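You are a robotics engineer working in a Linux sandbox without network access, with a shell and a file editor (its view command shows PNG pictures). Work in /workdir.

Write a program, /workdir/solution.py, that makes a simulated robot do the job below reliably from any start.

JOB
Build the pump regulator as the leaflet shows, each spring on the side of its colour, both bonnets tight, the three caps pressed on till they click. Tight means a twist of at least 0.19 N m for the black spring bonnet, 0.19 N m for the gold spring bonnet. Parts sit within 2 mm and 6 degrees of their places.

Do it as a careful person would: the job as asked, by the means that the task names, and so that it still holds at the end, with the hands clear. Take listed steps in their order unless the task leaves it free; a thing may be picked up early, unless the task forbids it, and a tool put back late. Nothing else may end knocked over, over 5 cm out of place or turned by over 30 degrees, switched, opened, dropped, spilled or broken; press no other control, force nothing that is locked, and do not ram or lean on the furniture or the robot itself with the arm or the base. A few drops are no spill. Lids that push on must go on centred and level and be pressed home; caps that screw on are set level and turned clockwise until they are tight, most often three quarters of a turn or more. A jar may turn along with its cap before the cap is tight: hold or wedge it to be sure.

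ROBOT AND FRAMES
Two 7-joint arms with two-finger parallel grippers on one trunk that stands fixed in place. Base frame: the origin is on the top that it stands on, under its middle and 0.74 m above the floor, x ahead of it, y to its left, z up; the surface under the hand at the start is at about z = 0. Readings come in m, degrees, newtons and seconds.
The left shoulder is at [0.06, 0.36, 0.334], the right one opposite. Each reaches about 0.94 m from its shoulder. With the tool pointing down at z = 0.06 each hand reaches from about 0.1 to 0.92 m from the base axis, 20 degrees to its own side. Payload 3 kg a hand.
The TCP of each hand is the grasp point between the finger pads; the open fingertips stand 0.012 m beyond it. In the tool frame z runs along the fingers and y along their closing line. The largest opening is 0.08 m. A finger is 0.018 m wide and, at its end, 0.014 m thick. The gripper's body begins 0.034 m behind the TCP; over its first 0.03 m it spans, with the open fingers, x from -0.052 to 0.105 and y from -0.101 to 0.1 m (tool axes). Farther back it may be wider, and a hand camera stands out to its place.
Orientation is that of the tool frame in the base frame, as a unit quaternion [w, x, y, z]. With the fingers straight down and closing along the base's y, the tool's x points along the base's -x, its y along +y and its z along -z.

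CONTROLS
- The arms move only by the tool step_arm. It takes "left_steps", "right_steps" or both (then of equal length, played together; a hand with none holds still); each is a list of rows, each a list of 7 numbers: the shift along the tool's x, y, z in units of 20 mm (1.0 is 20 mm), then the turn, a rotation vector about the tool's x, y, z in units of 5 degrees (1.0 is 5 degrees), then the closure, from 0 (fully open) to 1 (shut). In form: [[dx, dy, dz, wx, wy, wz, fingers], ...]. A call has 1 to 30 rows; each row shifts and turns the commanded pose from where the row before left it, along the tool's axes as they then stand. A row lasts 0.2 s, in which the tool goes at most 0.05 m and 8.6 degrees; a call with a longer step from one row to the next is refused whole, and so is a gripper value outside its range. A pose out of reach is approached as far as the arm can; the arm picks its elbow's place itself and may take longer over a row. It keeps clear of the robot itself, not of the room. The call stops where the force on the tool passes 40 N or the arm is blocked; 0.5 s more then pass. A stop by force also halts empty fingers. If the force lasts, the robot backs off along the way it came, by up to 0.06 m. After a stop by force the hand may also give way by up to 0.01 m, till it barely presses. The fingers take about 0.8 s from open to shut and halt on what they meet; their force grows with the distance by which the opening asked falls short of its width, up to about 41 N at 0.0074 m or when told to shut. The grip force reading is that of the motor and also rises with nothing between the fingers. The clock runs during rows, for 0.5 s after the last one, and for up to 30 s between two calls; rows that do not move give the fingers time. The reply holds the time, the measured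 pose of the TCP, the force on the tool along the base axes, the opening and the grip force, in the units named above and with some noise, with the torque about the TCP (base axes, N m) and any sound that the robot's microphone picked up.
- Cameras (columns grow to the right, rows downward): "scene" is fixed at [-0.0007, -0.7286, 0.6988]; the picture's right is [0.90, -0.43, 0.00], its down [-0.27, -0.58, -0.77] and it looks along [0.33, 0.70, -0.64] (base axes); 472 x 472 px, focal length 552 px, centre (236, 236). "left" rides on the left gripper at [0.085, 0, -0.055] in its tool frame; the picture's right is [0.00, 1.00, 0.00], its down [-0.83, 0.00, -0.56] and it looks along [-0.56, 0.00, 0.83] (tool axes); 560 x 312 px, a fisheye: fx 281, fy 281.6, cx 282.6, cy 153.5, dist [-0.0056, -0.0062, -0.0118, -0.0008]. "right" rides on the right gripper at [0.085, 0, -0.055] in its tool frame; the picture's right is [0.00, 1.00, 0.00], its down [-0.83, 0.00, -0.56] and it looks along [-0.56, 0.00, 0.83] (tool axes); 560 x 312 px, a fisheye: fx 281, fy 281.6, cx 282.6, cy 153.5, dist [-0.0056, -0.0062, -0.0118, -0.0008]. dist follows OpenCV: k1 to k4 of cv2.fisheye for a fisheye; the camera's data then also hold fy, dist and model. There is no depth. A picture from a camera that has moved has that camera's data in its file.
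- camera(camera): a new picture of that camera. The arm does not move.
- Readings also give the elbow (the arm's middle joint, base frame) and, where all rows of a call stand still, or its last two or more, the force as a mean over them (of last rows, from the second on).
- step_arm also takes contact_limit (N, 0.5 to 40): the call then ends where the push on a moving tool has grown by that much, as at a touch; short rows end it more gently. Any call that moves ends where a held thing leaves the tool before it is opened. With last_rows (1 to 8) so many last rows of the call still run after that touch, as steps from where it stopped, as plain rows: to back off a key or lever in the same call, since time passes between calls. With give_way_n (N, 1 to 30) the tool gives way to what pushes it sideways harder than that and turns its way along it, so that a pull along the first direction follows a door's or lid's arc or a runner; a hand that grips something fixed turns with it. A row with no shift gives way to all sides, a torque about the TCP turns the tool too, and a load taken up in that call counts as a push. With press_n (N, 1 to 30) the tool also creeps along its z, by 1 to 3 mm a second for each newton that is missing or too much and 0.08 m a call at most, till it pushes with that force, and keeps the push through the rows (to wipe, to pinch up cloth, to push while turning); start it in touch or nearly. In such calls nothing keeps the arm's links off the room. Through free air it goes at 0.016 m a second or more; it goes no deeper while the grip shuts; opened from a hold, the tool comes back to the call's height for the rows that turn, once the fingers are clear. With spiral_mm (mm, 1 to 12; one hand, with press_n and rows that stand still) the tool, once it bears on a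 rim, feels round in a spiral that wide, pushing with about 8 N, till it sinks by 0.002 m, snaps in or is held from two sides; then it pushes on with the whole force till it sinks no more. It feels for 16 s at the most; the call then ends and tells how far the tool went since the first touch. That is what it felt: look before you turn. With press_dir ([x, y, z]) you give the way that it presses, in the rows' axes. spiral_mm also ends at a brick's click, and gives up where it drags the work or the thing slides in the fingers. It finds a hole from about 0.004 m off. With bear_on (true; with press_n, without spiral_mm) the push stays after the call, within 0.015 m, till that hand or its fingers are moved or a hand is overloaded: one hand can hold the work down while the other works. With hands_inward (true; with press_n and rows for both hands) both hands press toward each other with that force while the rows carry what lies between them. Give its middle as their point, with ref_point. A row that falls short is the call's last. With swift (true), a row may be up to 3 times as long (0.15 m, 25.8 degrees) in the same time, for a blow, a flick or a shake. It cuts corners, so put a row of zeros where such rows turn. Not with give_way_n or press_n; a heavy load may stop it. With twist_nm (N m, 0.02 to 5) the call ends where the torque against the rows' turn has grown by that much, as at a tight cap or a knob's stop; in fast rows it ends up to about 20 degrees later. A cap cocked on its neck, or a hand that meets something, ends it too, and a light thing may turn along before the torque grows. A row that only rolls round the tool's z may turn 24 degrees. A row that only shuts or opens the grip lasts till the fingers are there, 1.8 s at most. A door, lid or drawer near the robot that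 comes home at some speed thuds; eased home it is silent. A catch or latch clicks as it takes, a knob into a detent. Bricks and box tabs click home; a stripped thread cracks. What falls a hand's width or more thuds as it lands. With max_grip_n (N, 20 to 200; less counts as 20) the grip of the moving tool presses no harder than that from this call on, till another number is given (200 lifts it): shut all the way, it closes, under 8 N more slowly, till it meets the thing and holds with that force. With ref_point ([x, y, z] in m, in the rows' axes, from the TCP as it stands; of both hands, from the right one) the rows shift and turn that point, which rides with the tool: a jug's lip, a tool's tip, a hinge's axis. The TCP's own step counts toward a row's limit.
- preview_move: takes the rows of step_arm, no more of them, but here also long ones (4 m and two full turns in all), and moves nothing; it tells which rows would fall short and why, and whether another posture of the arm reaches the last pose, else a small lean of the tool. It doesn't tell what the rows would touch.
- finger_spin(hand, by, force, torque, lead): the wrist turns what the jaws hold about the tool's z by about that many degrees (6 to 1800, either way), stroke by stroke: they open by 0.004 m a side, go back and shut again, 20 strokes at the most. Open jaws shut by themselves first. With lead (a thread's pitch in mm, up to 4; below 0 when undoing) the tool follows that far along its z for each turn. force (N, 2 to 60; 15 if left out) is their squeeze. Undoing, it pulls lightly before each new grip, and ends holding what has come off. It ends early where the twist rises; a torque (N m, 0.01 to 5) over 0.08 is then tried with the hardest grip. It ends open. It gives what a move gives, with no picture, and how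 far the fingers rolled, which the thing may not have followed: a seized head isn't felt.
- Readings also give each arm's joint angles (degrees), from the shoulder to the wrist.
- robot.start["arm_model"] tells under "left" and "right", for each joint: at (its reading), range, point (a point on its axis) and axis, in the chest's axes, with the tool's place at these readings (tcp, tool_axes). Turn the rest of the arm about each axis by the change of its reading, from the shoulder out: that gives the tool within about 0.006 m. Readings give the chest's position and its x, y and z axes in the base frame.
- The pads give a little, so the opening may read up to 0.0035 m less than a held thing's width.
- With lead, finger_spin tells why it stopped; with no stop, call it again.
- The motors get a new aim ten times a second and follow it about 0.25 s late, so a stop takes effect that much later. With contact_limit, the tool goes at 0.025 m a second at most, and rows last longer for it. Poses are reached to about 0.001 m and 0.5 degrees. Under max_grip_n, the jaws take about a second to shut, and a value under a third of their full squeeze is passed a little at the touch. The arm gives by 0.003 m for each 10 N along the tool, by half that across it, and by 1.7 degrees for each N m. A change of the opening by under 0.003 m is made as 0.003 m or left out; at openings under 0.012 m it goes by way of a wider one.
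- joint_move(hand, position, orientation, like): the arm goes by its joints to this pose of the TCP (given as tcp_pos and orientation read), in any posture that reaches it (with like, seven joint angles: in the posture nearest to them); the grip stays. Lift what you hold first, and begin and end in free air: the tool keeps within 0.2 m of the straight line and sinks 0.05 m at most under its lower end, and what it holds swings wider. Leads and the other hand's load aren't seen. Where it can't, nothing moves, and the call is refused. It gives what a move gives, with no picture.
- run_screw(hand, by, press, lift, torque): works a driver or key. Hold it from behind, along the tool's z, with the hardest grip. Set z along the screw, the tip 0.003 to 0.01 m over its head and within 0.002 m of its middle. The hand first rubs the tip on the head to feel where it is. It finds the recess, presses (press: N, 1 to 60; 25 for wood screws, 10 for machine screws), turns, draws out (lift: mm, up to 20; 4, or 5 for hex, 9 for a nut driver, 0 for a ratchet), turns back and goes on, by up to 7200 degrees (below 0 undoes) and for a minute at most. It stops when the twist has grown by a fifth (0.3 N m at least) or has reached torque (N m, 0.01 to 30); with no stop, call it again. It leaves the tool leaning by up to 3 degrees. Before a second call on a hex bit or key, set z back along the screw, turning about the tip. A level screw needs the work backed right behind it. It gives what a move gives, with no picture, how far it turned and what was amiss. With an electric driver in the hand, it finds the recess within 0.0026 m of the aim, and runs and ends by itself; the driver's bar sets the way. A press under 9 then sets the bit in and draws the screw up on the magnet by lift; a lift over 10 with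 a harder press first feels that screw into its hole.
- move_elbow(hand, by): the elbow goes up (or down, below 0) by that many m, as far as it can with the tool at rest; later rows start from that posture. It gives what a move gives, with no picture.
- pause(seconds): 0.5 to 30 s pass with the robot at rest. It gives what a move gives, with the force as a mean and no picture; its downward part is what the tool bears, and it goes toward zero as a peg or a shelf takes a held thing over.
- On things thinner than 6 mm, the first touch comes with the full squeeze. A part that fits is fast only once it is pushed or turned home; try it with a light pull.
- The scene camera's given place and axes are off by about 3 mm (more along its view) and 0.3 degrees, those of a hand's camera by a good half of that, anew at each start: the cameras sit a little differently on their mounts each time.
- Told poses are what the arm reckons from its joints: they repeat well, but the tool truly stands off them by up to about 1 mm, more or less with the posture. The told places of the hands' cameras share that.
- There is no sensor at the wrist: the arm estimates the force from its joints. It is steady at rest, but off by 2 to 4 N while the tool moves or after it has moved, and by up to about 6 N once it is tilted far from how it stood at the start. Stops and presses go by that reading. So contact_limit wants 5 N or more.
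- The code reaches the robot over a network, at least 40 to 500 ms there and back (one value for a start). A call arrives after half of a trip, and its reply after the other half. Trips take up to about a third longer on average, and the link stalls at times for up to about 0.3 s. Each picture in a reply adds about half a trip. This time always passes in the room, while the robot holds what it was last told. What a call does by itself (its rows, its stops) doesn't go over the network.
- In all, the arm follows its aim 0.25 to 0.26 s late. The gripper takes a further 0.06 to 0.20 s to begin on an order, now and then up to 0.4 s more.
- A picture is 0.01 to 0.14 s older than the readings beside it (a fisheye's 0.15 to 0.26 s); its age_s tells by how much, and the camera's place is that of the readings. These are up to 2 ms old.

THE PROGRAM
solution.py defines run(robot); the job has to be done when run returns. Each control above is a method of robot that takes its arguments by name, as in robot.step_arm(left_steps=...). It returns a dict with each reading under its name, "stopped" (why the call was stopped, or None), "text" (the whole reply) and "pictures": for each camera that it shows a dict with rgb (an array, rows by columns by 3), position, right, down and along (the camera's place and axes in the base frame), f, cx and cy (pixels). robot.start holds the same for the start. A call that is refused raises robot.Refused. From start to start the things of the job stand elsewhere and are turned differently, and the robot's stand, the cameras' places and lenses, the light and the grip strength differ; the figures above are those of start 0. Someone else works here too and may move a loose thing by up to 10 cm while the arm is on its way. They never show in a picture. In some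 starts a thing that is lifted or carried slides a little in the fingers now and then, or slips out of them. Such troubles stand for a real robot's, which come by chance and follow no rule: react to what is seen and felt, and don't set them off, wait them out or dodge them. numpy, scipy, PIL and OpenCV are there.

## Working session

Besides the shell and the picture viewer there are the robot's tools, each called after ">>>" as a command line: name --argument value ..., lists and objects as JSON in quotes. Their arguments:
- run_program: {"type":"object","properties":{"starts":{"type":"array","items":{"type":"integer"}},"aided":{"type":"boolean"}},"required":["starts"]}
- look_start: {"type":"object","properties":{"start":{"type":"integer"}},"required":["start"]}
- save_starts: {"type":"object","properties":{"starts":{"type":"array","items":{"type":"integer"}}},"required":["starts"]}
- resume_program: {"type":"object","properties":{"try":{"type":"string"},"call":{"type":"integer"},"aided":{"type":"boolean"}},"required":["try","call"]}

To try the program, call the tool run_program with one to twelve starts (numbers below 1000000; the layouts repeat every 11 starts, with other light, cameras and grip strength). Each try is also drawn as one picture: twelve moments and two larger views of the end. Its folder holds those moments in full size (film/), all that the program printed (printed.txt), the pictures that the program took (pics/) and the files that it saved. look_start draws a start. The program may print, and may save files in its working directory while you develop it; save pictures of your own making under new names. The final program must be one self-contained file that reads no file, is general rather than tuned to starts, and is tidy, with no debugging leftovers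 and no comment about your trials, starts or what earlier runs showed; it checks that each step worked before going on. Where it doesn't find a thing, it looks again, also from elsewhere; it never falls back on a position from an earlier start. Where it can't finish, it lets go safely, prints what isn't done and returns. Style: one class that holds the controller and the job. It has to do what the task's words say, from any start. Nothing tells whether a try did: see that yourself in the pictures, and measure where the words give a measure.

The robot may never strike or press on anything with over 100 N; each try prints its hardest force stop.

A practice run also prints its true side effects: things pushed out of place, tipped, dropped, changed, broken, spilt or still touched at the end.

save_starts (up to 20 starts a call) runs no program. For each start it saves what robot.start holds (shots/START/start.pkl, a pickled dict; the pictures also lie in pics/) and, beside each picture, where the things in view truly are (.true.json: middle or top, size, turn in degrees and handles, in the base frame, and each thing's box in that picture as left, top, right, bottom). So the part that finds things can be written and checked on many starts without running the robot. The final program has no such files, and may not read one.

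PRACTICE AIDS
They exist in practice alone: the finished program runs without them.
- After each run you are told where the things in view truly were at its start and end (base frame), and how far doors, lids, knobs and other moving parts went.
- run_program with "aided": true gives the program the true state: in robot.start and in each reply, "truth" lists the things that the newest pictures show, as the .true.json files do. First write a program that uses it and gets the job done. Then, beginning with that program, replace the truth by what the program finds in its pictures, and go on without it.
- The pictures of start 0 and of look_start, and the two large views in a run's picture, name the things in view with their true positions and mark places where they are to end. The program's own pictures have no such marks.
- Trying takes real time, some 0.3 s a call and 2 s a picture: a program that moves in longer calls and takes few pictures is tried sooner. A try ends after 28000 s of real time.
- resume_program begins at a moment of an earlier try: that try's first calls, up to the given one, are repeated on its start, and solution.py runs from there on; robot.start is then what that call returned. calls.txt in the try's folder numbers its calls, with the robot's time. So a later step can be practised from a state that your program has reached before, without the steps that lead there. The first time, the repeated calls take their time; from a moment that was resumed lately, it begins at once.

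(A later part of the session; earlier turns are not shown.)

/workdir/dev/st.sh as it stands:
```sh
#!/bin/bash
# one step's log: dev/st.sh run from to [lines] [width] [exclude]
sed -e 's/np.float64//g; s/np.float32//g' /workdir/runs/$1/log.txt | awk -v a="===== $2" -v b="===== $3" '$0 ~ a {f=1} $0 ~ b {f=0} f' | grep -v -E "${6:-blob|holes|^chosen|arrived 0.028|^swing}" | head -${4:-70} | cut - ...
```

>>> run_program --starts '[73,81,82,83,84,85,86,87,88,89,90,91]' --aided true

```text
start 73: the program ran to its end; ended at 1301 s after 679 calls; force stops 0; side effects: none; picture: runs/039_start73/film.png
truly, at the start (base frame, m): pressure spool middle [0.209, -0.016, 0.033], turned -86.0 degrees; spring seat middle [0.419, 0.396, 0.008], turned -8.0 degrees; red regulator spring middle [0.428, 0.022, 0.018], turned 9.0 degrees; spring guide middle [0.312, -0.173, 0.011], turned 123.0 degrees; flow spool middle [0.383, 0.267, 0.027], turned 20.0 degrees; spring seat middle [0.242, 0.085, 0.008], turned -138.0 degrees; green regulator spring middle [0.261, 0.174, 0.018], turned 70.0 degrees; spring guide middle [0.183, 0.05, 0.011], turned -18.0 degrees; damping jet middle [0.315, 0.008, 0.009], turned 29.0 degrees; black spring bonnet middle [0.133, -0.067, 0.017], turned 66.0 degrees; red tamper cap middle [0.401, 0.345, 0.009], turned 13.0 degrees; gold spring bonnet middle [0.087, 0.155, 0.019], turned 158.0 degrees; green tamper cap middle [0.411, 0.154, 0.009], turned 113.0 degrees; regulator leaflet middle [0.574, 0.056, 0.133], turned -88.0 degrees; right spool carrier middle [0.23, 0.37, 0.009], turned -90.0 degrees; left spool carrier middle [0.213, -0.066, 0.009], turned -86.0 degrees
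truly, at the end (base frame, m): black spring bonnet middle [0.32, 0.178, 0.109], turned -87.0 degrees; red tamper cap middle [0.32, 0.178, 0.148], turned 146.0 degrees; gold spring bonnet middle [0.32, 0.082, 0.109], turned -15.0 degrees; green tamper cap middle [0.32, 0.082, 0.148], turned -47.0 degrees; jet cap middle [0.32, 0.13, 0.071], turned -124.0 degrees; valve coil middle [0.363, -0.835, 0.022], turned -90.0 degrees; valve coil middle [0.363, -0.76, 0.022], turned -90.0 degrees; valve coil middle [0.363, -0.91, 0.022], turned -90.0 degrees

start 81: the program ran to its end; ended at 1316 s after 632 calls; force stops 1, the hardest at 40 N; side effects: none; picture: runs/039_start81/film.png
truly, at the start (base frame, m): pressure spool middle [0.203, -0.002, 0.033], turned -90.0 degrees; spring seat middle [0.303, 0.368, 0.008], turned 18.0 degrees; red regulator spring middle [0.146, 0.07, 0.018], turned 13.0 degrees; spring guide middle [0.269, 0.166, 0.011], turned 136.0 degrees; flow spool middle [0.237, 0.241, 0.027], turned -42.0 degrees; spring seat middle [0.428, -0.083, 0.008], turned -8.0 degrees; green regulator spring middle [0.192, 0.132, 0.018], turned 108.0 degrees; spring guide middle [0.363, 0.429, 0.011], turned 151.0 degrees; damping jet middle [0.227, -0.154, 0.009], turned 170.0 degrees; black spring bonnet middle [0.34, -0.022, 0.017], turned -7.0 degrees; red tamper cap middle [0.307, 0.252, 0.009], turned -89.0 degrees; gold spring bonnet middle [0.158, 0.222, 0.019], turned 137.0 degrees; green tamper cap middle [0.212, 0.082, 0.009], turned -112.0 degrees; jet cap middle [0.139, -0.071, 0.012], turned 41.0 degrees; regulator leaflet middle [0.567, 0.161, 0.133], turned -90.0 degrees; right spool carrier middle [0.23, 0.37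, 0.009], turned -90.0 degrees
truly, at the end (base frame, m): spring seat middle [0.32, 0.082, 0.086], turned -143.0 degrees; spring guide middle [0.321, 0.082, 0.122], turned 166.0 degrees; green regulator spring middle [0.321, 0.081, 0.105], turned -34.0 degrees; black spring bonnet middle [0.32, 0.178, 0.109], turned -123.0 degrees; red tamper cap middle [0.32, 0.178, 0.148], turned 1.0 degrees; gold spring bonnet middle [0.32, 0.082, 0.109], turned -61.0 degrees; green tamper cap middle [0.32, 0.082, 0.148], turned -152.0 degrees; jet cap middle [0.32, 0.13, 0.071], turned -150.0 degrees; valve coil middle [0.363, -0.835, 0.022], turned -90.0 degrees; valve coil middle [0.363, -0.76, 0.022], turned -90.0 degrees; valve coil middle [0.363, -0.91, 0.022], turned -90.0 degrees

start 82: the program ran to its end; ended at 1545 s after 765 calls; force stops 0; side effects: none; picture: runs/039_start82/film.png
truly, at the start (base frame, m): pressure spool middle [0.098, -0.094, 0.033], turned -92.0 degrees; spring seat middle [0.212, 0.038, 0.008], turned 122.0 degrees; red regulator spring middle [0.208, 0.094, 0.018], turned -122.0 degrees; spring guide middle [0.246, -0.24, 0.011], turned -9.0 degrees; flow spool middle [0.434, 0.412, 0.027], turned -11.0 degrees; spring seat middle [0.02, -0.116, 0.008], turned -58.0 degrees; green regulator spring middle [0.052, 0.199, 0.018], turned 143.0 degrees; spring guide middle [0.129, 0.032, 0.011], turned 46.0 degrees; damping jet middle [0.068, 0.116, 0.009], turned 5.0 degrees; black spring bonnet middle [0.446, -0.382, 0.017], turned 49.0 degrees; red tamper cap middle [0.377, 0.358, 0.009], turned -30.0 degrees; gold spring bonnet middle [0.363, 0.21, 0.019], turned -112.0 degrees; green tamper cap middle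 [0.319, -0.093, 0.009], turned -54.0 degrees; jet cap middle [0.389, 0.004, 0.012], turned -16.0 degrees; regulator leaflet middle [0.568, 0.018, 0.133], turned -89.0 degrees
truly, at the end (base frame, m): black spring bonnet middle [0.32, 0.078, 0.109], turned 143.0 degrees; red tamper cap middle [0.32, 0.078, 0.148], turned -170.0 degrees; gold spring bonnet middle [0.32, -0.018, 0.109], turned -1.0 degrees; green tamper cap middle [0.32, -0.018, 0.148], turned 98.0 degrees; jet cap middle [0.32, 0.03, 0.071], turned -7.0 degrees; valve coil middle [0.364, -0.86, 0.022], turned -90.0 degrees; valve coil middle [0.364, -0.935, 0.022], turned -90.0 degrees

start 83: the program ran to its end; ended at 1651 s after 755 calls; force stops 0; side effects: none; picture: runs/039_start83/film.png
truly, at the start (base frame, m): pressure spool middle [0.245, -0.032, 0.033], turned -94.0 degrees; spring seat middle [0.245, 0.04, 0.008], turned 128.0 degrees; red regulator spring middle [0.473, -0.225, 0.018], turned -39.0 degrees; spring guide middle [0.296, -0.159, 0.011], turned -157.0 degrees; flow spool middle [0.222, 0.106, 0.027], turned -44.0 degrees; spring seat middle [0.186, -0.046, 0.008], turned -168.0 degrees; green regulator spring middle [0.426, 0.322, 0.018], turned 107.0 degrees; spring guide middle [0.291, 0.502, 0.011], turned -124.0 degrees; damping jet middle [0.241, 0.15, 0.009], turned 180.0 degrees; black spring bonnet middle [0.338, -0.091, 0.017], turned 161.0 degrees; red tamper cap middle [0.407, 0.48, 0.009], turned -161.0 degrees; gold spring bonnet middle [0.4, 0.098, 0.019], turned 67.0 degrees; green tamper cap middle [0.106, 0.007, 0.009], turned 166.0 degrees; jet cap middle [0.206, -0.247, 0.012], turned 58.0 degrees; regulator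 leaflet middle [0.571, 0.184, 0.133], turned -91.0 degrees; left spool carrier middle [0.241, -0.081, 0.009], turned -94.0 degrees
truly, at the end (base frame, m): black spring bonnet middle [0.32, 0.178, 0.109], turned -129.0 degrees; red tamper cap middle [0.32, 0.178, 0.148], turned -32.0 degrees; gold spring bonnet middle [0.32, 0.082, 0.109], turned -45.0 degrees; green tamper cap middle [0.32, 0.082, 0.148], turned 105.0 degrees; jet cap middle [0.32, 0.13, 0.071], turned -122.0 degrees; valve coil middle [0.364, -0.835, 0.022], turned -90.0 degrees; valve coil middle [0.364, -0.76, 0.022], turned -90.0 degrees; valve coil middle [0.364, -0.91, 0.022], turned -90.0 degrees

start 84: the program ran to its end; ended at 1300 s after 653 calls; force stops 0; side effects: none; picture: runs/039_start84/film.png
truly, at the start (base frame, m): spring seat middle [0.419, 0.396, 0.008], turned -8.0 degrees; red regulator spring middle [0.428, 0.023, 0.018], turned 9.0 degrees; spring guide middle [0.312, -0.173, 0.011], turned 123.0 degrees; flow spool middle [0.383, 0.268, 0.027], turned 20.0 degrees; spring seat middle [0.242, 0.085, 0.008], turned -138.0 degrees; green regulator spring middle [0.261, 0.174, 0.018], turned 70.0 degrees; damping jet middle [0.315, 0.008, 0.009], turned 29.0 degrees; black spring bonnet middle [0.133, -0.067, 0.017], turned 66.0 degrees; red tamper cap middle [0.401, 0.345, 0.009], turned 13.0 degrees; gold spring bonnet middle [0.087, 0.155, 0.019], turned 158.0 degrees; green tamper cap middle [0.411, 0.154, 0.009], turned 113.0 degrees; regulator leaflet middle [0.574, 0.056, 0.133], turned -88.0 degrees; right spool carrier middle [0.23, 0.37, 0.009], turned -90.0 degrees
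truly, at the end (base frame, m): black spring bonnet middle [0.32, 0.178, 0.109], turned -96.0 degrees; gold spring bonnet middle [0.32, 0.082, 0.109], turned -19.0 degrees; green tamper cap middle [0.32, 0.082, 0.148], turned -47.0 degrees; valve coil middle [0.364, -0.835, 0.022], turned -90.0 degrees; valve coil middle [0.364, -0.76, 0.022], turned -90.0 degrees; valve coil middle [0.364, -0.91, 0.022], turned -90.0 degrees

start 85: the program ran to its end; ended at 1402 s after 601 calls; force stops 0; side effects: none; picture: runs/039_start85/film.png
truly, at the start (base frame, m): pressure spool middle [0.225, -0.211, 0.033], turned -83.0 degrees; spring seat middle [0.376, 0.257, 0.008], turned 117.0 degrees; red regulator spring middle [0.345, -0.162, 0.018], turned 70.0 degrees; spring guide middle [0.357, -0.356, 0.011], turned 172.0 degrees; flow spool middle [0.316, 0.276, 0.027], turned -5.0 degrees; spring seat middle [0.399, 0.053, 0.008], turned 66.0 degrees; green regulator spring middle [0.335, 0.159, 0.018], turned 35.0 degrees; spring guide middle [0.168, 0.147, 0.011], turned 124.0 degrees; damping jet middle [0.209, 0.107, 0.009], turned -105.0 degrees; black spring bonnet middle [0.399, 0.134, 0.017], turned -104.0 degrees; red tamper cap middle [0.229, 0.147, 0.009], turned -116.0 degrees; gold spring bonnet middle [0.237, 0.007, 0.019], turned -105.0 degrees; green tamper cap middle [0.376, -0.245, 0.009], turned -94.0 degrees; jet cap middle [0.171, -0.02, 0.012], turned 14.0 degrees; regulator leaflet middle [0.567, 0.134, 0.133], turned -94.0 degrees
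truly, at the end (base frame, m): black spring bonnet middle [0.32, 0.078, 0.109], turned 136.0 degrees; red tamper cap middle [0.32, 0.078, 0.148], turned -116.0 degrees; gold spring bonnet middle [0.32, -0.018, 0.109], turned 2.0 degrees; green tamper cap middle [0.32, -0.018, 0.148], turned -94.0 degrees; jet cap middle [0.32, 0.03, 0.071], turned 173.0 degrees; valve coil middle [0.363, -0.86, 0.022], turned -90.0 degrees; valve coil middle [0.363, -0.935, 0.022], turned -90.0 degrees

start 86: the program ran to its end; ended at 755 s after 475 calls; force stops 1, the hardest at 42 N; side effects: rg seat red on the floor; picture: runs/039_start86/film.png
truly, at the start (base frame, m): pressure spool middle [0.173, -0.227, 0.033], turned -76.0 degrees; spring seat middle [0.114, 0.199, 0.008], turned -68.0 degrees; red regulator spring middle [0.159, -0.062, 0.018], turned -148.0 degrees; spring guide middle [0.13, -0.151, 0.011], turned 72.0 degrees; flow spool middle [0.379, 0.071, 0.027], turned 73.0 degrees; spring seat middle [0.277, -0.261, 0.008], turned 24.0 degrees; green regulator spring middle [0.252, 0.025, 0.018], turned 27.0 degrees; spring guide middle [0.309, 0.058, 0.011], turned -119.0 degrees; damping jet middle [0.379, -0.05, 0.009], turned -115.0 degrees; black spring bonnet middle [0.452, -0.343, 0.017], turned 59.0 degrees; red tamper cap middle [0.161, 0.177, 0.009], turned 148.0 degrees; gold spring bonnet middle [0.424, 0.233, 0.019], turned 97.0 degrees; green tamper cap middle [0.113, -0.081, 0.009], turned 158.0 degrees; jet cap middle [0.421, 0.029, 0.012], turned -164.0 degrees; regulator leaflet middle [0.574, -0.039, 0.133], turned -88.0 degrees
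truly, at the end (base frame, m): red regulator spring middle [0.159, -0.062, 0.018], turned -148.0 degrees; spring guide middle [0.13, -0.151, 0.011], turned 72.0 degrees; flow spool middle [0.32, -0.118, 0.062], turned 55.0 degrees; spring seat middle [0.32, -0.022, 0.086], turned -175.0 degrees; green regulator spring middle [0.252, 0.025, 0.018], turned 27.0 degrees; spring guide middle [0.309, 0.058, 0.011], turned -119.0 degrees; black spring bonnet middle [0.452, -0.343, 0.017], turned 59.0 degrees; red tamper cap middle [0.161, 0.177, 0.009], turned 148.0 degrees; gold spring bonnet middle [0.424, 0.233, 0.019], turned 97.0 degrees; green tamper cap middle [0.113, -0.081, 0.009], turned 158.0 degrees; jet cap middle [0.32, -0.07, 0.071], turned -153.0 degrees; valve coil middle [0.364, -0.96, 0.022], turned -90.0 degrees
Not done (the spring seat is not to be found): spring seat, red regulator spring, green regulator spring, spring guide, spring guide, black spring bonnet, gold spring bonnet, red tamper cap, green tamper cap

start 87: the program ran to its end; ended at 1345 s after 620 calls; force stops 0; side effects: none; picture: runs/039_start87/film.png
truly, at the start (base frame, m): pressure spool middle [0.249, 0.015, 0.033], turned -104.0 degrees; spring seat middle [0.121, 0.085, 0.008], turned -143.0 degrees; red regulator spring middle [0.335, -0.071, 0.018], turned -73.0 degrees; spring guide middle [0.192, 0.12, 0.011], turned -51.0 degrees; flow spool middle [0.296, 0.329, 0.027], turned 151.0 degrees; spring seat middle [0.345, -0.357, 0.008], turned 9.0 degrees; green regulator spring middle [0.279, 0.476, 0.018], turned -141.0 degrees; spring guide middle [0.38, 0.091, 0.011], turned 5.0 degrees; damping jet middle [0.15, 0.236, 0.009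], turned -158.0 degrees; black spring bonnet middle [0.39, -0.034, 0.017], turned -83.0 degrees; red tamper cap middle [0.11, 0.207, 0.009], turned -79.0 degrees; gold spring bonnet middle [0.358, 0.425, 0.019], turned 152.0 degrees; green tamper cap middle [0.375, -0.163, 0.009], turned 2.0 degrees; jet cap middle [0.394, 0.222, 0.012], turned -16.0 degrees; regulator leaflet middle [0.577, 0.132, 0.133], turned -91.0 degrees; right spool carrier middle [0.23, 0.32, 0.009], turned -90.0 degrees
truly, at the end (base frame, m): black spring bonnet middle [0.32, 0.128, 0.109], turned -51.0 degrees; red tamper cap middle [0.32, 0.128, 0.148], turned -179.0 degrees; gold spring bonnet middle [0.32, 0.032, 0.109], turned -10.0 degrees; green tamper cap middle [0.32, 0.032, 0.148], turned 1.0 degrees; jet cap middle [0.32, 0.08, 0.071], turned -12.0 degrees; valve coil middle [0.364, -0.81, 0.022], turned -90.0 degrees; valve coil middle [0.364, -0.885, 0.022], turned -90.0 degrees; valve coil middle [0.364, -0.96, 0.022], turned -90.0 degrees

start 88: the program ran to its end; ended at 1396 s after 754 calls; force stops 0; side effects: none; picture: runs/039_start88/film.png
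truly, at the start (base frame, m): pressure spool middle [0.358, -0.251, 0.033], turned -116.0 degrees; spring seat middle [0.068, -0.114, 0.008], turned -164.0 degrees; red regulator spring middle [0.407, -0.116, 0.018], turned -119.0 degrees; spring guide middle [0.38, -0.009, 0.011], turned 116.0 degrees; flow spool middle [0.124, 0.191, 0.027], turned -9.0 degrees; spring seat middle [0.384, -0.433, 0.008], turned -42.0 degrees; green regulator spring middle [0.345, 0.261, 0.018], turned -58.0 degrees; spring guide middle [0.511, 0.268, 0.011], turned -91.0 degrees; damping jet middle [0.087, -0.01, 0.009], turned 144.0 degrees; black spring bonnet middle [0.281, -0.265, 0.018], turned -162.0 degrees; red tamper cap middle [0.283, 0.082, 0.009], turned 28.0 degrees; gold spring bonnet middle [0.208, 0.021, 0.019], turned 168.0 degrees; green tamper cap middle [0.257, -0.073, 0.009], turned -119.0 degrees; jet cap middle [0.304, 0.132, 0.012], turned 30.0 degrees; regulator leaflet middle [0.578, -0.131, 0.133], turned -92.0 degrees; left spool carrier middle [0.336, -0.295, 0.009], turned -116.0 degrees
truly, at the end (base frame, m): black spring bonnet middle [0.32, -0.022, 0.109], turned 26.0 degrees; red tamper cap middle [0.32, -0.022, 0.148], turned 84.0 degrees; gold spring bonnet middle [0.32, -0.118, 0.109], turned 59.0 degrees; green tamper cap middle [0.32, -0.118, 0.148], turned 61.0 degrees; jet cap middle [0.32, -0.07, 0.071], turned 11.0 degrees; valve coil middle [0.364, -0.96, 0.022], turned -90.0 degrees

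start 89: the program ran to its end; ended at 1512 s after 832 calls; force stops 0; side effects: none; picture: runs/039_start89/film.png
truly, at the start (base frame, m): pressure spool middle [0.254, -0.275, 0.033], turned -102.0 degrees; spring seat middle [0.089, 0.244, 0.008], turned 95.0 degrees; red regulator spring middle [0.09, -0.102, 0.018], turned -136.0 degrees; spring guide middle [0.137, -0.095, 0.011], turned -70.0 degrees; flow spool middle [0.385, -0.065, 0.027], turned 112.0 degrees; spring seat middle [0.371, -0.368, 0.008], turned 28.0 degrees; green regulator spring middle [0.311, 0.34, 0.018], turned -76.0 degrees; spring guide middle [0.249, -0.165, 0.011], turned -31.0 degrees; damping jet middle [0.222, -0.125, 0.009], turned -103.0 degrees; black spring bonnet middle [0.485, -0.312, 0.017], turned -33.0 degrees; red tamper cap middle [0.093, 0.165, 0.009], turned 47.0 degrees; gold spring bonnet middle [0.245, -0.017, 0.019], turned 78.0 degrees; green tamper cap middle [0.102, -0.209, 0.009], turned 111.0 degrees; jet cap middle [0.165, 0.067, 0.012], turned -22.0 degrees; regulator leaflet middle [0.534, -0.001, 0.133], turned -92.0 degrees; left spool carrier middle [0.243, -0.324, 0.009], turned -102.0 degrees
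truly, at the end (base frame, m): black spring bonnet middle [0.32, -0.022, 0.109], turned 78.0 degrees; red tamper cap middle [0.32, -0.022, 0.148], turned -54.0 degrees; gold spring bonnet middle [0.32, -0.118, 0.109], turned 22.0 degrees; green tamper cap middle [0.32, -0.118, 0.148], turned -159.0 degrees; jet cap middle [0.32, -0.07, 0.071], turned 89.0 degrees; valve coil middle [0.364, -0.96, 0.022], turned -90.0 degrees

start 90: the program ran to its end; ended at 1266 s after 620 calls; force stops 0; side effects: none; picture: runs/039_start90/film.png
truly, at the start (base frame, m): pressure spool middle [0.23, -0.06, 0.033], turned -90.0 degrees; red regulator spring middle [0.285, -0.187, 0.018], turned -39.0 degrees; spring guide middle [0.424, -0.199, 0.011], turned 77.0 degrees; spring seat middle [0.205, 0.194, 0.008], turned -112.0 degrees; green regulator spring middle [0.198, 0.535, 0.018], turned 116.0 degrees; spring guide middle [0.382, 0.195, 0.011], turned 126.0 degrees; damping jet middle [0.263, 0.042, 0.009], turned 145.0 degrees; black spring bonnet middle [0.328, -0.052, 0.017], turned -137.0 degrees; gold spring bonnet middle [0.411, 0.423, 0.019], turned -17.0 degrees; green tamper cap middle [0.256, 0.193, 0.009], turned 107.0 degrees; regulator leaflet middle [0.564, 0.136, 0.133], turned -92.0 degrees; left spool carrier middle [0.23, -0.11, 0.009], turned -90.0 degrees
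truly, at the end (base frame, m): spring seat middle [0.32, 0.082, 0.086], turned -110.0 degrees; green regulator spring middle [0.32, 0.082, 0.105], turned 96.0 degrees; spring guide middle [0.321, 0.082, 0.122], turned -63.0 degrees; black spring bonnet middle [0.32, 0.178, 0.109], turned -83.0 degrees; gold spring bonnet middle [0.32, 0.082, 0.109], turned 50.0 degrees; green tamper cap middle [0.32, 0.082, 0.148], turned -152.0 degrees; jet cap middle [0.32, 0.13, 0.071], turned 157.0 degrees; valve coil middle [0.363, -0.835, 0.022], turned -90.0 degrees; valve coil middle [0.363, -0.76, 0.022], turned -90.0 degrees; valve coil middle [0.363, -0.91, 0.022], turned -90.0 degrees

start 91: the program ran to its end; ended at 961 s after 505 calls; force stops 11, the hardest at 67 N; side effects: none; picture: runs/039_start91/film.png
truly, at the start (base frame, m): pressure spool middle [0.259, -0.068, 0.033], turned -85.0 degrees; spring seat middle [0.228, 0.122, 0.008], turned -83.0 degrees; red regulator spring middle [0.41, -0.045, 0.018], turned 111.0 degrees; spring guide middle [0.323, -0.289, 0.011], turned 54.0 degrees; flow spool middle [0.296, 0.258, 0.027], turned 115.0 degrees; spring seat middle [0.202, -0.202, 0.008], turned -116.0 degrees; green regulator spring middle [0.176, 0.069, 0.018], turned -104.0 degrees; spring guide middle [0.478, 0.278, 0.011], turned 43.0 degrees; damping jet middle [0.155, 0.019, 0.009], turned -60.0 degrees; black spring bonnet middle [0.401, -0.235, 0.017], turned -135.0 degrees; red tamper cap middle [0.368, 0.312, 0.009], turned 65.0 degrees; green tamper cap middle [0.195, -0.09, 0.009], turned 111.0 degrees; regulator leaflet middle [0.56, 0.029, 0.133], turned -91.0 degrees
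truly, at the end (base frame, m): spring guide middle [0.32, 0.082, 0.122], turned -116.0 degrees; spring seat middle [0.32, 0.082, 0.086], turned 125.0 degrees; green regulator spring middle [0.32, 0.082, 0.105], turned 27.0 degrees; black spring bonnet middle [0.32, 0.178, 0.109], turned -102.0 degrees; red tamper cap middle [0.368, 0.312, 0.009], turned 65.0 degrees; jet cap middle [0.32, 0.13, 0.071], turned 141.0 degrees; valve coil middle [0.364, -0.835, 0.022], turned -90.0 degrees; valve coil middle [0.364, -0.76, 0.022], turned -90.0 degrees; valve coil middle [0.364, -0.91, 0.022], turned -90.0 degrees
Not done (the right arm finds no way out): gold spring bonnet, red tamper cap, green tamper cap
```

```bash
cd /workdir && python3 dev/sum.py 039; dev/st.sh 039_start91 "gold spring bonnet" "zzz" 60 250 "blob|holes|^chosen|pic |truth"
```

```text
## 039_start73 L7 end 1301.2 cal [0.76, 0.74] press ['30', '30'] spin [1395, 1393] pecks {}
   low {'sits guide': 0.38}
    damping jet 0 : set-0.0, LOST, has slipped out, LR
## 039_start81 L4 end 1315.6 cal [0.76, 0.76] press ['16', '23', '23'] spin [1395, 1622] pecks {}
   low {'sits guide': 0.42}
    damping jet 0 : FORCE spiral 40
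    jet cap 0 : something has been moved, LR
## 039_start82 L5 end 1545.2 cal [0.77, 0.77] press ['16', '23', '16'] spin [1441, 1396] pecks {}
   low {'sits guide': 0.4, 'sits bonnet': 0.47, 'shows bonnet': 0.04}
    spring guide 1 : LOST, has slipped out, LR, set1.5
    gold spring bonnet -1 : set-0.0, LOST, has slipped out, LR, SURVEY
## 039_start83 L6 end 1650.6 cal [0.76, 0.76] press ['23', '23'] spin [1396, 1395] pecks {}
   low {'sits seat': 0.38, 'sits guide': 0.4, 'sits bonnet': 0.48}
    green regulator spring -1 : something has been moved, LR
    spring guide -1 : LOST, has slipped out, LR, set-0.8, something has been moved, LR, set1.6
    gold spring bonnet -1 : set-0.2, lies a little otherwise, set0.6
## 039_start84 L7 end 1299.7 cal [0.76, 0.76] press ['23', '23', '23'] spin [1399, 1396] pecks {}
   low {'sits guide': 0.42}
    black spring bonnet 1 : TRAVEL miss 0.0765 left hand out of reach, approached as far as the arm can [, SIDESTEP, the hand did not get there, set0.9
## 039_start85 L8 end 1401.7 cal [0.78, 0.77] press ['23', '23', '16'] spin [1396, 1396] pecks {}
   low {'sits guide': 0.35, 'sits bonnet': 0.47}
    damping jet 0 : something has been moved, LR
    gold spring bonnet -1 : set-0.3, set-0.7
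## 039_start86 L9 end 755.1 cal [0.74, 0.74] press ['23'] spin [] pecks {}
   low {}
    flow spool -1 : FORCE spiral 42
    spring seat -1 : LOST, has slipped out, LR, SURVEY, SURVEY, SURVEY
    PRINTED: Not done (the spring seat is not to be found): spring seat, red regulator spring, green regulator spring, spring guide, spring guide, black spring bonnet, gold spring bonnet, red tamper cap, green tamper cap
## 039_start87 L10 end 1344.9 cal [0.75, 0.75] press ['16', '16', '16'] spin [1429, 1395] pecks {}
   low {'sits guide': 0.39, 'sits bonnet': 0.44}
    black spring bonnet 1 : set-0.2, lies a little otherwise, set0.5
## 039_start88 L0 end 1396.1 cal [0.76, 0.74] press ['16', '23', '23'] spin [1397, 1403] pecks {}
   low {'sits guide': 0.43, 'sits bonnet': 0.47}
    spring seat 1 : something has been moved, LR
    gold spring bonnet -1 : set8.3, something has been moved, LR, set-1.0, something has been moved, SURVEY
## 039_start89 L1 end 1512.4 cal [0.75, 0.74] press ['16', '16', '23'] spin [1396, 1402] pecks {}
   low {'confirm': 0.29, 'sits guide': 0.44, 'shows guide': 0.49, 'sits bonnet': 0.48, 'shows bonnet': 0.05}
    flow spool -1 : LOST, has slipped out, LR, is not as it seemed, LR
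    red regulator spring 1 : something has been moved, LR, set-0.1
    green regulator spring -1 : slid -1.8
    spring guide 1 : slid -2.3
    gold spring bonnet -1 : set-0.8, lies a little otherwise, set-0.4, LOST, has slipped out, LR, SURVEY
## 039_start90 L2 end 1265.5 cal [0.75, 0.77] press ['16', '16', '23'] spin [1395, 1391] pecks {}
   low {'sits guide': 0.36}
## 039_start91 L3 end 961.2 cal [0.73, 0.76] press [] spin [1399] pecks {}
   low {'sits guide': 0.45, 'sits bonnet': 0.47}
    spring seat -1 : something has been moved, LR
    gold spring bonnet -1 : TRAVEL miss 0.2218 stopped in row 2 (right hand): the force on the tool passe, FORCE travel 49, TRAVEL miss 0.6786 stopped in row 2 (right hand): the force on the tool passe, FORCE travel 50, TRAVEL miss 0.29 stopped in row 2 (right hand): the force on the tool passed , FORCE travel 47, TRAVEL miss 0.29 stopped in row 2 (right hand): the force on the tool passed , FORCE travel 49, TRAVEL miss 0.2898 stopped in row 2 
    PRINTED: Not done (the right arm finds no way out): gold spring bonnet, red tamper cap, green tamper cap
===== gold spring bonnet -1 940.8
  try 12.5 right [0.0933 0.1784 0.0194] [79.  0.  0.] 0.063
travel right [0.0933 0.1784 0.0794] [79.  0.  0.] top 0.187 miss 0.2218 stopped in row 2 (right hand): the force on the tool passed its limit at 49 N (the readings are from after the stop); the commanded pose is now the measured one [64.9, 24.7, 0.5,
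travel right [ 0.44 -0.44  0.36] [-0.  0.  0.] top 0.36 miss 0.6786 stopped in row 2 (right hand): the force on the tool passed its limit at 50 N (the readings are from after the stop); the commanded pose is now the measured one [64.7, 24.7, 0.7, 117
travel right [0.3092 0.1847 0.42  ] [61.  0. -0.] top 0.42 miss 0.29 stopped in row 2 (right hand): the force on the tool passed its limit at 47 N (the readings are from after the stop); the commanded pose is now the measured one [64.6, 24.8, 1.0, 11
travel right [0.3092 0.1847 0.42  ] [61. 20.  2.] top 0.42 miss 0.29 stopped in row 2 (right hand): the force on the tool passed its limit at 49 N (the readings are from after the stop); the commanded pose is now the measured one [64.4, 24.8, 1.1, 11
travel right [0.3092 0.1847 0.42  ] [ 61. -20.  -2.] top 0.42 miss 0.2898 stopped in row 2 (right hand): the force on the tool passed its limit at 63 N (the readings are from after the stop); the commanded pose is now the measured one [63.9, 24.9, 1.
travel right [0.3092 0.1847 0.42  ] [62. 40.  3.] top 0.42 miss 0.2898 stopped in row 2 (right hand): the force on the tool passed its limit at 67 N (the readings are from after the stop); the commanded pose is now the measured one [63.7, 24.8, 1.8, 
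   preview 9 right hand would fall short: row 8, 9 (row 8: the arm is stretched; short by 0.001 m and 4.0 degrees; no clear posture reaches the
travel right [ 0.44 -0.44  0.36] [-0.  0.  0.] top 0.36 miss 0.6792 stopped in row 2 (right hand): the force on the tool passed its limit at 48 N (the readings are from after the stop); the commanded pose is now the measured one [63.4, 24.9, 2.1, 116
travel right [0.3078 0.1853 0.42  ] [61. -0.  1.] top 0.42 miss 0.2898 stopped in row 2 (right hand): the force on the tool passed its limit at 49 N (the readings are from after the stop); the commanded pose is now the measured one [63.3, 24.9, 2.2, 
travel right [0.3078 0.1853 0.42  ] [62. 20.  2.] top 0.42 miss 0.2888 stopped in row 2 (right hand): the force on the tool passed its limit at 59 N (the readings are from after the stop); the commanded pose is now the measured one [62.9, 24.7, 2.6, 
travel right [0.3078 0.1853 0.42  ] [ 61. -20.  -1.] top 0.42 miss 0.001 None [61.4, 23.3, 5.2, 71.2, -1.1, 106.1, 5.3]
swing right [-78.2, -13.7, -1.0, 126.7, -0.3, 67.1, -34.1] None 961.2
END 961.2
```

```bash
cd /workdir && dev/st.sh 039_start86 "spring seat 1" "zzz" 70 230 "blob|holes|^chosen|pic |truth (red|green|gold|black|spring guide)|flip"
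```

```text
===== spring seat 1 348.5
travel right [ 0.44 -0.44  0.36] [-0.  0.  0.] top 0.36 miss 0.0007 None [15.6, -32.6, -24.3, 143.4, -14.0, 67.3, 0.1]
swing right [-78.5, -13.7, -0.6, 126.5, -0.1, 67.3, -34.3] None 356.7
swing left [-11.5, -29.5, -0.3, 143.8, 0.0, 65.6, -11.9] None 359.5
  try 0.0 left [ 0.2764 -0.2609  0.014 ] [200   0   0] 0.037000000000000005
travel left [ 0.2764 -0.2609  0.074 ] [-160.    0.    0.] top 0.36 miss 0.0019 None [44.5, 44.2, 28.8, 100.4, -29.0, 43.2, -71.6]
   elbow [69.3, 39.3, 1.4, 101.8, -0.9, 39.0, -88.6] 370.4
   confirm spring seat fit 0.98 seen 0.97 edges 0.83 [ 0.2 -0.3  0. ]
         truth spring seat upright [ 0.2766 -0.2612  0.0075] err [-0.4 -0.2 -0.5] tilt 0 age 0
   arrived 0.028 [-0.4 -1.   0.9]
   confirm spring seat fit 0.98 seen 0.97 edges 0.78 [-0.2 -0.1  0. ]
         truth spring seat upright [ 0.2764 -0.2613  0.0075] err [-0.6 -0.3 -0.5] tilt 0 age 0
   arrived 0.0 [ 0.3 -0.2 -0.5]
   shut [ 0.2767 -0.2614  0.0138] F [ 2.  -0.7  3.2] T [-0.03, 0.18, 0.03] w 0.0202 21.1 None t 381.8
  try 0.0 left [ 0.3193 -0.022   0.1048] [0. 0. 0.] 0.0322
travel left [ 0.3193 -0.022   0.1298] [-0.  0.  0.] top 0.13 miss 0.0015 None [90.8, 8.7, -33.4, 145.2, 9.8, 27.5, 49.0]
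   elbow [90.8, 8.8, -33.4, 145.2, 9.9, 27.4, 48.9] 392.8
   sits spring seat 0.79 [-0.  -0.2 -0.6] w 0.0204 0.0202
         truth spring seat upright [ 0.319  -0.0219  0.1219] err [ 1.   0.1 -0.1] tilt 0 age 0
   peck (0, 0) sunk 1.7 of 5.5 [ 0.3195 -0.0221  0.1001] F [1.6 0.  2.5] T [-0.05, 0.08, 0.06] w 0.0202 21.1 stopped in row 5 (left hand): the force on the tool changed by as much as was asked; the commanded pose now lies on the r
   spiral sunk 10.4 [ 0.3218 -0.0219  0.0914] F [ 0.3 -0.5  1.9] T [-0.09, 0.04, -0.01] w 0.0202 21.3 stopped in row 2 (left hand): it sank and bears again, or is held from two sides; the commanded pose is now the measured one t 4
    ['the left tool went since the first touch: [0.002, -0.0001, -0.0005]', 'stops so far: 1, the hardest at 42 N', 'stopped in row 2 (left hand): it sank and bears again, or is held from two sides; the commanded pose is now the m
   shows spring seat 0.81 [(0.83)]
===== spring seat -1 406.8
travel left [0.44 0.44 0.36] [-0.  0.  0.] top 0.36 miss 0.0005 None [48.2, -48.1, -49.4, 141.3, -35.4, 77.5, 18.9]
swing left [-78.2, -13.9, -0.9, 126.8, -0.3, 67.0, -33.9] None 417.4
swing right [-11.7, -29.6, -0.2, 143.9, -0.2, 65.4, -11.6] None 420.1
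  try 0.0 right [0.1119 0.1991 0.014 ] [130   0   0] 0.037000000000000005
travel right [0.1119 0.1991 0.074 ] [130.   0.   0.] top 0.36 miss 0.0038 None [51.3, 31.7, 32.1, 123.1, -29.8, 33.0, -24.9]
   elbow [59.6, 29.3, 23.9, 123.8, -21.4, 30.9, -30.5] 429.7
   confirm spring seat fit 0.98 seen 0.97 edges 0.83 [0.5 1.  0. ]
         truth spring seat upright [0.1124 0.2    0.0075] err [-1.6  1.  -0.5] tilt 0 age 0
   arrived 0.028 [ 0.1 -0.  -0.2]
   confirm spring seat fit 0.99 seen 0.97 edges 0.8 [-0.   0.2  0. ]
         truth spring seat upright [0.1123 0.2002 0.0075] err [-1.7  1.2 -0.5] tilt 0 age 0
   arrived 0.0 [-0.   0.2  0.4]
   shut [0.1123 0.2003 0.0144] F [ 0.9  0.2 -0.3] T [0.24, 0.32, -0.15] w 0.0197 20.5 None t 438.1
  try 0.0 right [ 0.3192 -0.1174  0.1054] [0. 0. 0.] 0.0317
LOST spring seat [0.2217 0.1069 0.0992] stopped in row 8 (right hand): the held thing left the tool; the commanded pose is now the measured one
UPSET the part has slipped out
look round [0.2217 0.1069 0.0992]
  try 0.0 right [0.1917 0.1069 0.14  ] [0 0 0] 0.08
   heard thud, thud, thud
travel right [0.1917 0.1069 0.14  ] [-0.  0.  0.] top 0.14 miss 0.0008 None [63.1, 8.7, 10.8, 140.5, -2.9, 30.9, 76.1]
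  try 0.0 right [0.2367 0.0809 0.14  ] [120   0   0] 0.08
travel right [0.2367 0.0809 0.14  ] [120.   0.   0.] top 0.14 miss 0.0006 None [45.7, 8.0, 21.9, 142.2, -6.1, 30.6, -47.5]
  try 0.0 right [0.2367 0.1329 0.14  ] [240   0   0] 0.08
travel right [0.2367 0.1329 0.14  ] [-120.    0.    0.] top 0.14 miss 0.0004 None [35.2, 16.8, 34.2, 132.2, -16.2, 35.1, -158.4]
      review spring guide 0.29 fit 0.57 seen 0.85 [-1. -5.  0.]
travel right [ 0.44 -0.44  0.36] [-0.  0.  0.] top 0.36 miss 0.0009 None [-19.1, -29.7, 6.4, 143.9, 3.6, 65.5, -14.9]
swing right [-77.6, -13.7, -1.5, 126.7, -0.4, 67.1, -34.0] None 473.2
swing left [-11.5, -29.5, -0.2, 143.8, -0.5, 65.7, -11.6] None 475.9
travel left [0.37 0.44 0.27] [-8.  0.  0.] top 0.36 miss 0.0009 None [-11.0, -37.6, -3.6, 163.3, -2.5, 54.4, -20.1]
travel left [0.31 0.26 0.21] [62.  0.  0.] top 0.27 miss 0.0008 None [-13.6, -53.8, 45.5, 173.8, 43.0, 58.2, 53.4]
travel left [0.34 0.14 0.27] [-8.  0.  0.] top 0.27 miss 0.0014 None [-2.5, -37.8, 41.0, 156.4, 28.5, 57.4, 7.9]
travel left [0.25 0.15 0.21] [-98.   0.   0.] top 0.269 miss 0.0008 None [27.1, -41.8, 26.7, 173.2, 23.4, 48.1, -66.7]
travel left [0.25 0.15 0.21] [-168.    0.    0.] top 0.21 miss 0.0007 None [32.8, -40.5, 19.6, 173.7, 17.8, 46.2, -132.7]
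travel left [0.32 0.14 0.27] [177.   0.   0.] top 0.27 miss 0.0003 None [29.3, -33.6, 11.3, 160.2, 7.8, 53.1, -148.9]
travel left [0.38 0.44 0.27] [177.   0.   0.] top 0.27 miss 0.0008 None [3.7, -36.9, -18.5, 161.5, -13.3, 54.7, -186.5]
travel left [0.36 0.42 0.21] [-98.   0.   0.] top 0.27 miss 0.0009 None [-11.4, -33.3, 0.1, 170.6, 0.3, 42.5, -109.4]
travel left [0.44 0.44 0.36] [-0.  0.  0.] top 0.36 miss 0.0014 None [-34.7, -31.1, 20.4, 143.3, 11.3, 66.8, -21.7]
swing left [-77.5, -13.7, -1.5, 126.6, -0.3, 67.3, -34.1] None 520.8
swing right [-11.7, -29.5, -0.1, 143.9, -0.3, 65.5, -11.5] None 523.5
travel right [ 0.37 -0.44  0.27] [8. 0. 0.] top 0.36 miss 0.0005 None [-11.1, -37.7, -3.6, 163.3, -2.6, 54.5, -20.7]
travel right [ 0.31 -0.26  0.21] [-62.   0.   0.] top 0.271 miss 0.0002 None [-13.3, -53.1, 45.1, 173.7, 42.1, 57.7, 54.0]
travel right [ 0.34 -0.14  0.27] [8. 0. 0.] top 0.27 miss 0.0004 None [-2.4, -38.2, 41.0, 156.4, 28.6, 57.6, 7.7]
travel right [ 0.25 -0.15  0.21] [98.  0.  0.] top 0.27 miss 0.0007 None [27.1, -42.0, 26.7, 173.3, 23.9, 47.9, -66.7]
travel right [ 0.25 -0.15  0.21] [168.   0.   0.] top 0.211 miss 0.0007 None [37.4, -39.2, 13.8, 173.8, 12.2, 45.3, -128.5]
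travel right [ 0.32 -0.14  0.27] [-177.    0.    0.] top 0.27 miss 0.0005 None [35.1, -33.1, 5.1, 160.3, 4.0, 52.7, -146.1]
travel right [ 0.38 -0.44  0.27] [-177.    0.    0.] top 0.27 miss 0.0014 None [8.7, -37.9, -23.4, 161.3, -17.3, 55.6, -183.2]
```

```bash
cd /workdir && dev/st.sh 039_start91 "black spring bonnet" "gold spring" 60 330 "blob|holes|^chosen|pic |truth" | tail -12; tail -32 runs/039_start91/calls.txt | head -22 | cut -c1-220
```

```text
   arrived 0.028 [-0.1  0.1 -0.5]
   confirm black spring bonnet fit 0.99 seen 0.78 edges 0.7 [-0.   0.1  0. ]
   arrived 0.0 [ 0.4 -0.3  0.4]
   shut [ 0.3516 -0.1395  0.0645] F [-1.1 -1.3  0.5] T [0.02, -0.03, 0.09] w 0.0348 24.3 None t 803.0
  try 0.0 right [0.3198 0.1781 0.1995] [0. 0. 0.] 0.046799999999999994
travel right [0.3198 0.1781 0.2245] [-0.  0.  0.] top 0.224 miss 0.0016 None [56.6, 15.8, 7.9, 114.4, -2.6, 50.2, 65.7]
   sits black spring bonnet 0.47 [ 0.  -0.3  0.1] w 0.0348 0.0348
   shows spring guide 0.64 [(0.85)]
   peck (0, 0) sunk 58.5 of 51.0 [0.3195 0.1782 0.138 ] F [-1.7 -0.9 -2. ] T [-0.1, -0.21, 0.06] w 0.0348 23.7 stopped in row 4 (right hand): the force on the tool changed by as much as was asked; the commanded pose now lies on the row's line, as far along as the tool got t 823.0
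   spin 720.0 [0.3199 0.1783 0.1336] F [-0.4 -1.4 -0.6] T [-0.02, -0.19, -0.05] w 0.0537 0.0 None t 875.1
   spin 679.0 [0.3203 0.1785 0.1297] F [ 0.9 -0.3  0.5] T [-0.04, 0.04, 0.09] w 0.0528 0.1 the twist at the wrist rose to the torque asked for t 935.6
   twist [0.3202 0.1785 0.1297] F [ 0.5 -0.5 -0.8] T [0.0, 0.0, -0.11] w 0.0348 23.8 stopped in row 3 (right hand): the torque grew by the amount asked; the commanded pose is now the measured one t 938.5
474 814.6 s step_arm
475 821.3 s step_arm
476 823.0 s step_arm
477 875.1 s finger_spin
478 935.6 s finger_spin
479 937.4 s step_arm
480 938.5 s step_arm
481 939.6 s step_arm
482 940.8 s step_arm
483 941.3 s preview_move
484 942.4 s step_arm
485 942.5 s preview_move
486 943.6 s step_arm
487 943.8 s preview_move
488 944.9 s step_arm
489 945.0 s preview_move
490 946.1 s step_arm
491 946.3 s preview_move
492 947.3 s step_arm
493 947.5 s preview_move
494 948.5 s step_arm
495 948.7 s preview_move
```

View /workdir/runs/039_start91/film.png

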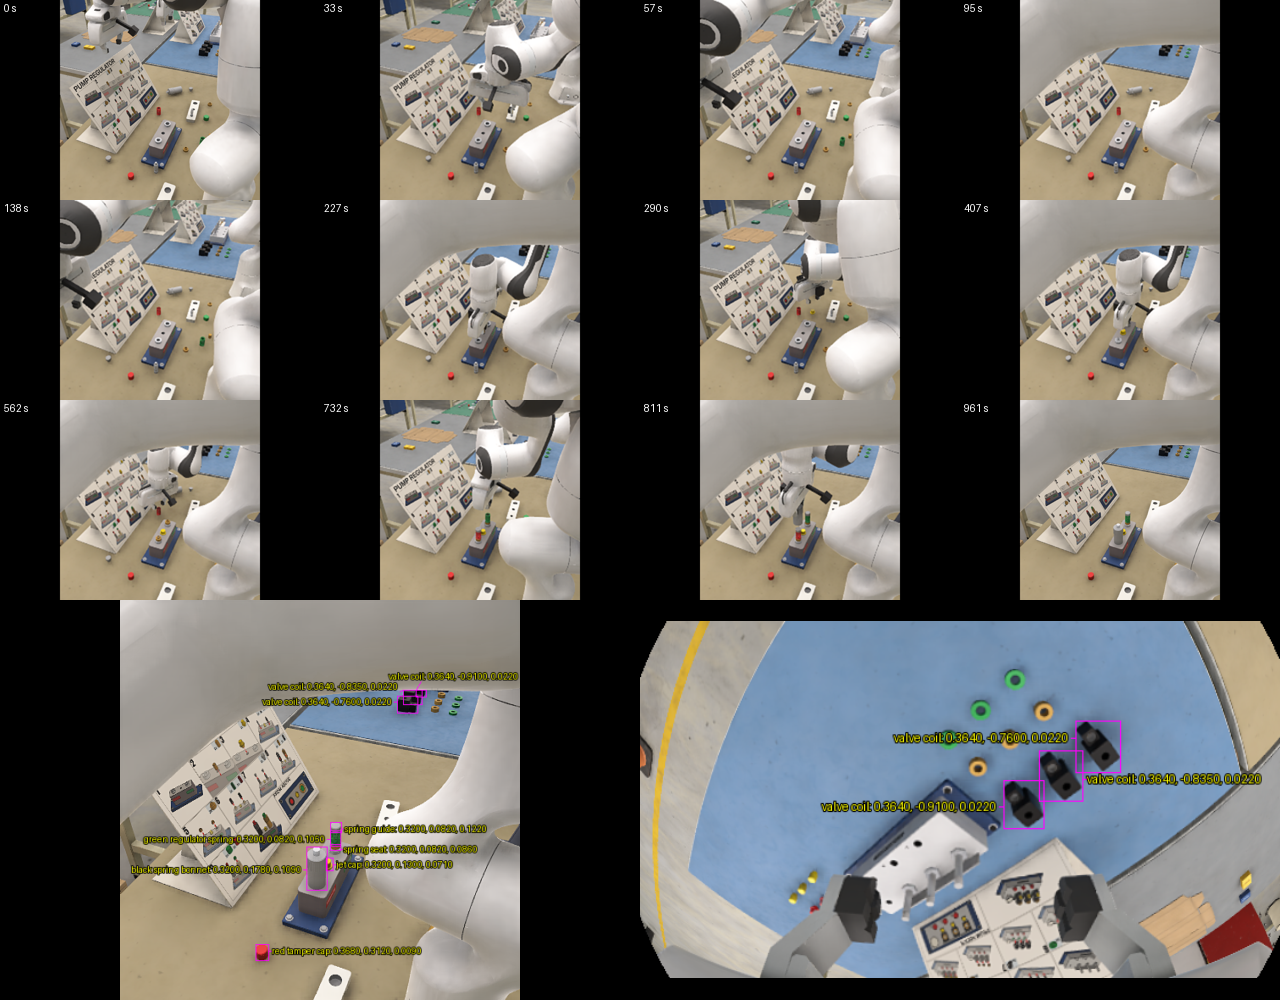

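```bash
cd /workdir && ls runs/039_start91 | grep -v pkl; cat src/exp8.py; cat > solution.py <<'EOF'
def show(tag, r):
    print(tag, {k: r[k] for k in ('t', 'right_tcp_pos', 'right_orientation', 'right_contact_force', 'right_torque', 'right_grip_width', 'right_grasp_force', 'right_joint angles', 'stopped')})
def run(robot):
    show('start', robot.start)
    r = robot.step_arm(right_steps=[[0, 0, 0, 0, 0, 0, 0.4]]); show('open', r)
    r = robot.step_arm(right_steps=[[0, 0, -0.4375, 0, 0, 0, 0.4]] * 4); show('lift', r)
    print(r['text'][:900])
    robot.camera(camera='right'); robot.camera(camera='scene')
EOF
```

```text
calls.txt
film
film.png
log.txt
pics
printed.txt
solution.py


def run(robot):
    a = Assembler(robot)
    a.active = 'left'
    a.body = dict(centre=np.array([0.32, -0.07, 0]), yaw=0.0)
    a.things = [a.posed('gold spring bonnet', np.array([0.172, -0.105, 0]), 1, 90)]
    a.closure['left'] = 0.2
    a.retire('left')
    print(a.pose('left')[0], open('log.txt').read()[-900:])
```

>>> resume_program --try "039_start91" --call 480

```text
start 91: the program ran to its end; ended at 941 s after 4 calls; force stops 1, the hardest at 65 N; side effects: rg bonnet red is still touched; picture: runs/040_start91/film.png
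truly, at the start (base frame, m): pressure spool middle [0.259, -0.068, 0.033], turned -85.0 degrees; spring seat middle [0.228, 0.122, 0.008], turned -83.0 degrees; red regulator spring middle [0.41, -0.045, 0.018], turned 111.0 degrees; spring guide middle [0.323, -0.289, 0.011], turned 54.0 degrees; flow spool middle [0.296, 0.258, 0.027], turned 115.0 degrees; spring seat middle [0.202, -0.202, 0.008], turned -116.0 degrees; green regulator spring middle [0.176, 0.069, 0.018], turned -104.0 degrees; spring guide middle [0.478, 0.278, 0.011], turned 43.0 degrees; damping jet middle [0.155, 0.019, 0.009], turned -60.0 degrees; black spring bonnet middle [0.401, -0.235, 0.017], turned -135.0 degrees; red tamper cap middle [0.368, 0.312, 0.009], turned 65.0 degrees; green tamper cap middle [0.195, -0.09, 0.009], turned 111.0 degrees; regulator leaflet middle [0.56, 0.029, 0.133], turned -91.0 degrees
truly, at the end (base frame, m): pressure spool middle [0.32, 0.178, 0.062], turned 79.0 degrees; spring seat middle [0.32, 0.178, 0.086], turned -83.0 degrees; red regulator spring middle [0.319, 0.178, 0.105], turned 142.0 degrees; spring guide middle [0.32, 0.082, 0.122], turned -116.0 degrees; flow spool middle [0.32, 0.082, 0.062], turned 54.0 degrees; spring seat middle [0.32, 0.082, 0.086], turned 125.0 degrees; green regulator spring middle [0.32, 0.082, 0.105], turned 27.0 degrees; spring guide middle [0.32, 0.178, 0.122], turned -48.0 degrees; black spring bonnet middle [0.32, 0.178, 0.109], turned -102.0 degrees; red tamper cap middle [0.368, 0.312, 0.009], turned 65.0 degrees; gold spring bonnet middle [0.094, 0.179, 0.019], turned -101.0 degrees; jet cap middle [0.32, 0.13, 0.071], turned 141.0 degrees; right spool carrier middle [0.23, 0.37, 0.009], turned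 -90.0 degrees; regulator leaflet middle [0.56, 0.029, 0.133], turned -91.0 degrees; left spool carrier middle [0.263, -0.118, 0.009], turned -85.0 degrees
start {'t': 938.5, 'right_tcp_pos': [0.3203, 0.1786, 0.1296], 'right_orientation': [0.007, -0.502, 0.865, 0.001], 'right_contact_force': [0.5, -0.5, -0.8], 'right_torque': [0.0, 0.0, -0.11], 'right_grip_width': 0.0348, 'right_grasp_force': 24.2, 'right_joint angles': [64.5, 24.5, -0.3, 117.5, -0.3, 37.3, 4.2], 'stopped': 'stopped in row 3 (right hand): the torque grew by the amount asked; the commanded pose is now the measured one'}
open {'t': 939.6, 'right_tcp_pos': [0.3156, 0.1811, 0.1294], 'right_orientation': [0.006, -0.505, 0.863, 0.001], 'right_contact_force': [-7.7, 5.3, -0.2], 'right_torque': [-0.03, 0.01, -0.05], 'right_grip_width': 0.0456, 'right_grasp_force': 0.0, 'right_joint angles': [64.9, 24.6, -0.1, 117.4, -0.4, 37.3, 4.4], 'stopped': None}
lift {'t': 940.8, 'right_tcp_pos': [0.3149, 0.1816, 0.1297], 'right_orientation': [0.002, -0.505, 0.863, 0.004], 'right_contact_force': [-1.8, 1.2, -1.1], 'right_torque': [0.07, -0.26, 0.07], 'right_grip_width': 0.0471, 'right_grasp_force': 0.1, 'right_joint angles': [64.2, 24.7, 0.6, 117.1, 0.1, 37.8, 4.0], 'stopped': 'stopped in row 3 (right hand): the force on the tool passed its limit at 65 N (the readings are from after the stop); the commanded pose is now the measured one'}
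t: 940.8
left_tcp_pos: [0.1498, 0.8307, 0.3803]
left_orientation: [0.0, -0.381, 0.925, -0.001]
left_contact_force: [-2.9, -0.7, -0.1]
left_torque: [0.14, -0.16, 0.01]
left_grip_width: 0.0504
left_grasp_force: 0.1
left_joint angles: [-77.8, -13.6, -1.3, 126.5, -0.3, 67.3, -34.2]
left_elbow: [0.0591, 0.366, 0.661]
right_tcp_pos: [0.3149, 0.1816, 0.1297]
right_orientation: [0.002, -0.505, 0.863, 0.004]
right_contact_force: [-1.8, 1.2, -1.1]
right_torque: [0.07, -0.26, 0.07]
right_grip_width: 0.0471
right_grasp_force: 0.1
right_joint angles: [64.2, 24.7, 0.6, 117.1, 0.1, 37.8, 4.0]
right_elbow: [0.1488, -0.174, 0.5871]
right joints allow a turn about the tool's z of: [150.0, -250.0]
chest position: [-0.0001, -0.0001, 0.3341]
chest axes: [[1.0, -0.0001, 0.0], [0.0001, 1.0, 0.0], [0.0, 0.0, 1.0]]
stops so far: 1, the hardest at 65 N
stopped in row 3 (right hand): the force on the tool passed i
```

```bash
cd /workdir && ls runs/040_start91/pics | tail -5; python3 -c "
import cv2,glob,numpy as np
f=sorted(glob.glob('runs/040_start91/pics/*right.png'))[-1]; g=sorted(glob.glob('runs/040_start91/pics/*scene.png'))[-1]
a=cv2.imread(f); b=cv2.imread(g)
a=cv2.resize(a[100:312,160:400],None,fx=3,fy=3,interpolation=cv2.INTER_CUBIC); b=cv2.resize(b[210:369,170:329],None,fx=4,fy=4,interpolation=cv2.INTER_CUBIC)
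cv2.imwrite('/tmp/a.png',np.hstack([a,b]))"
```

```text
537_right.json
537_right.png
538_scene.json
538_scene.png
```

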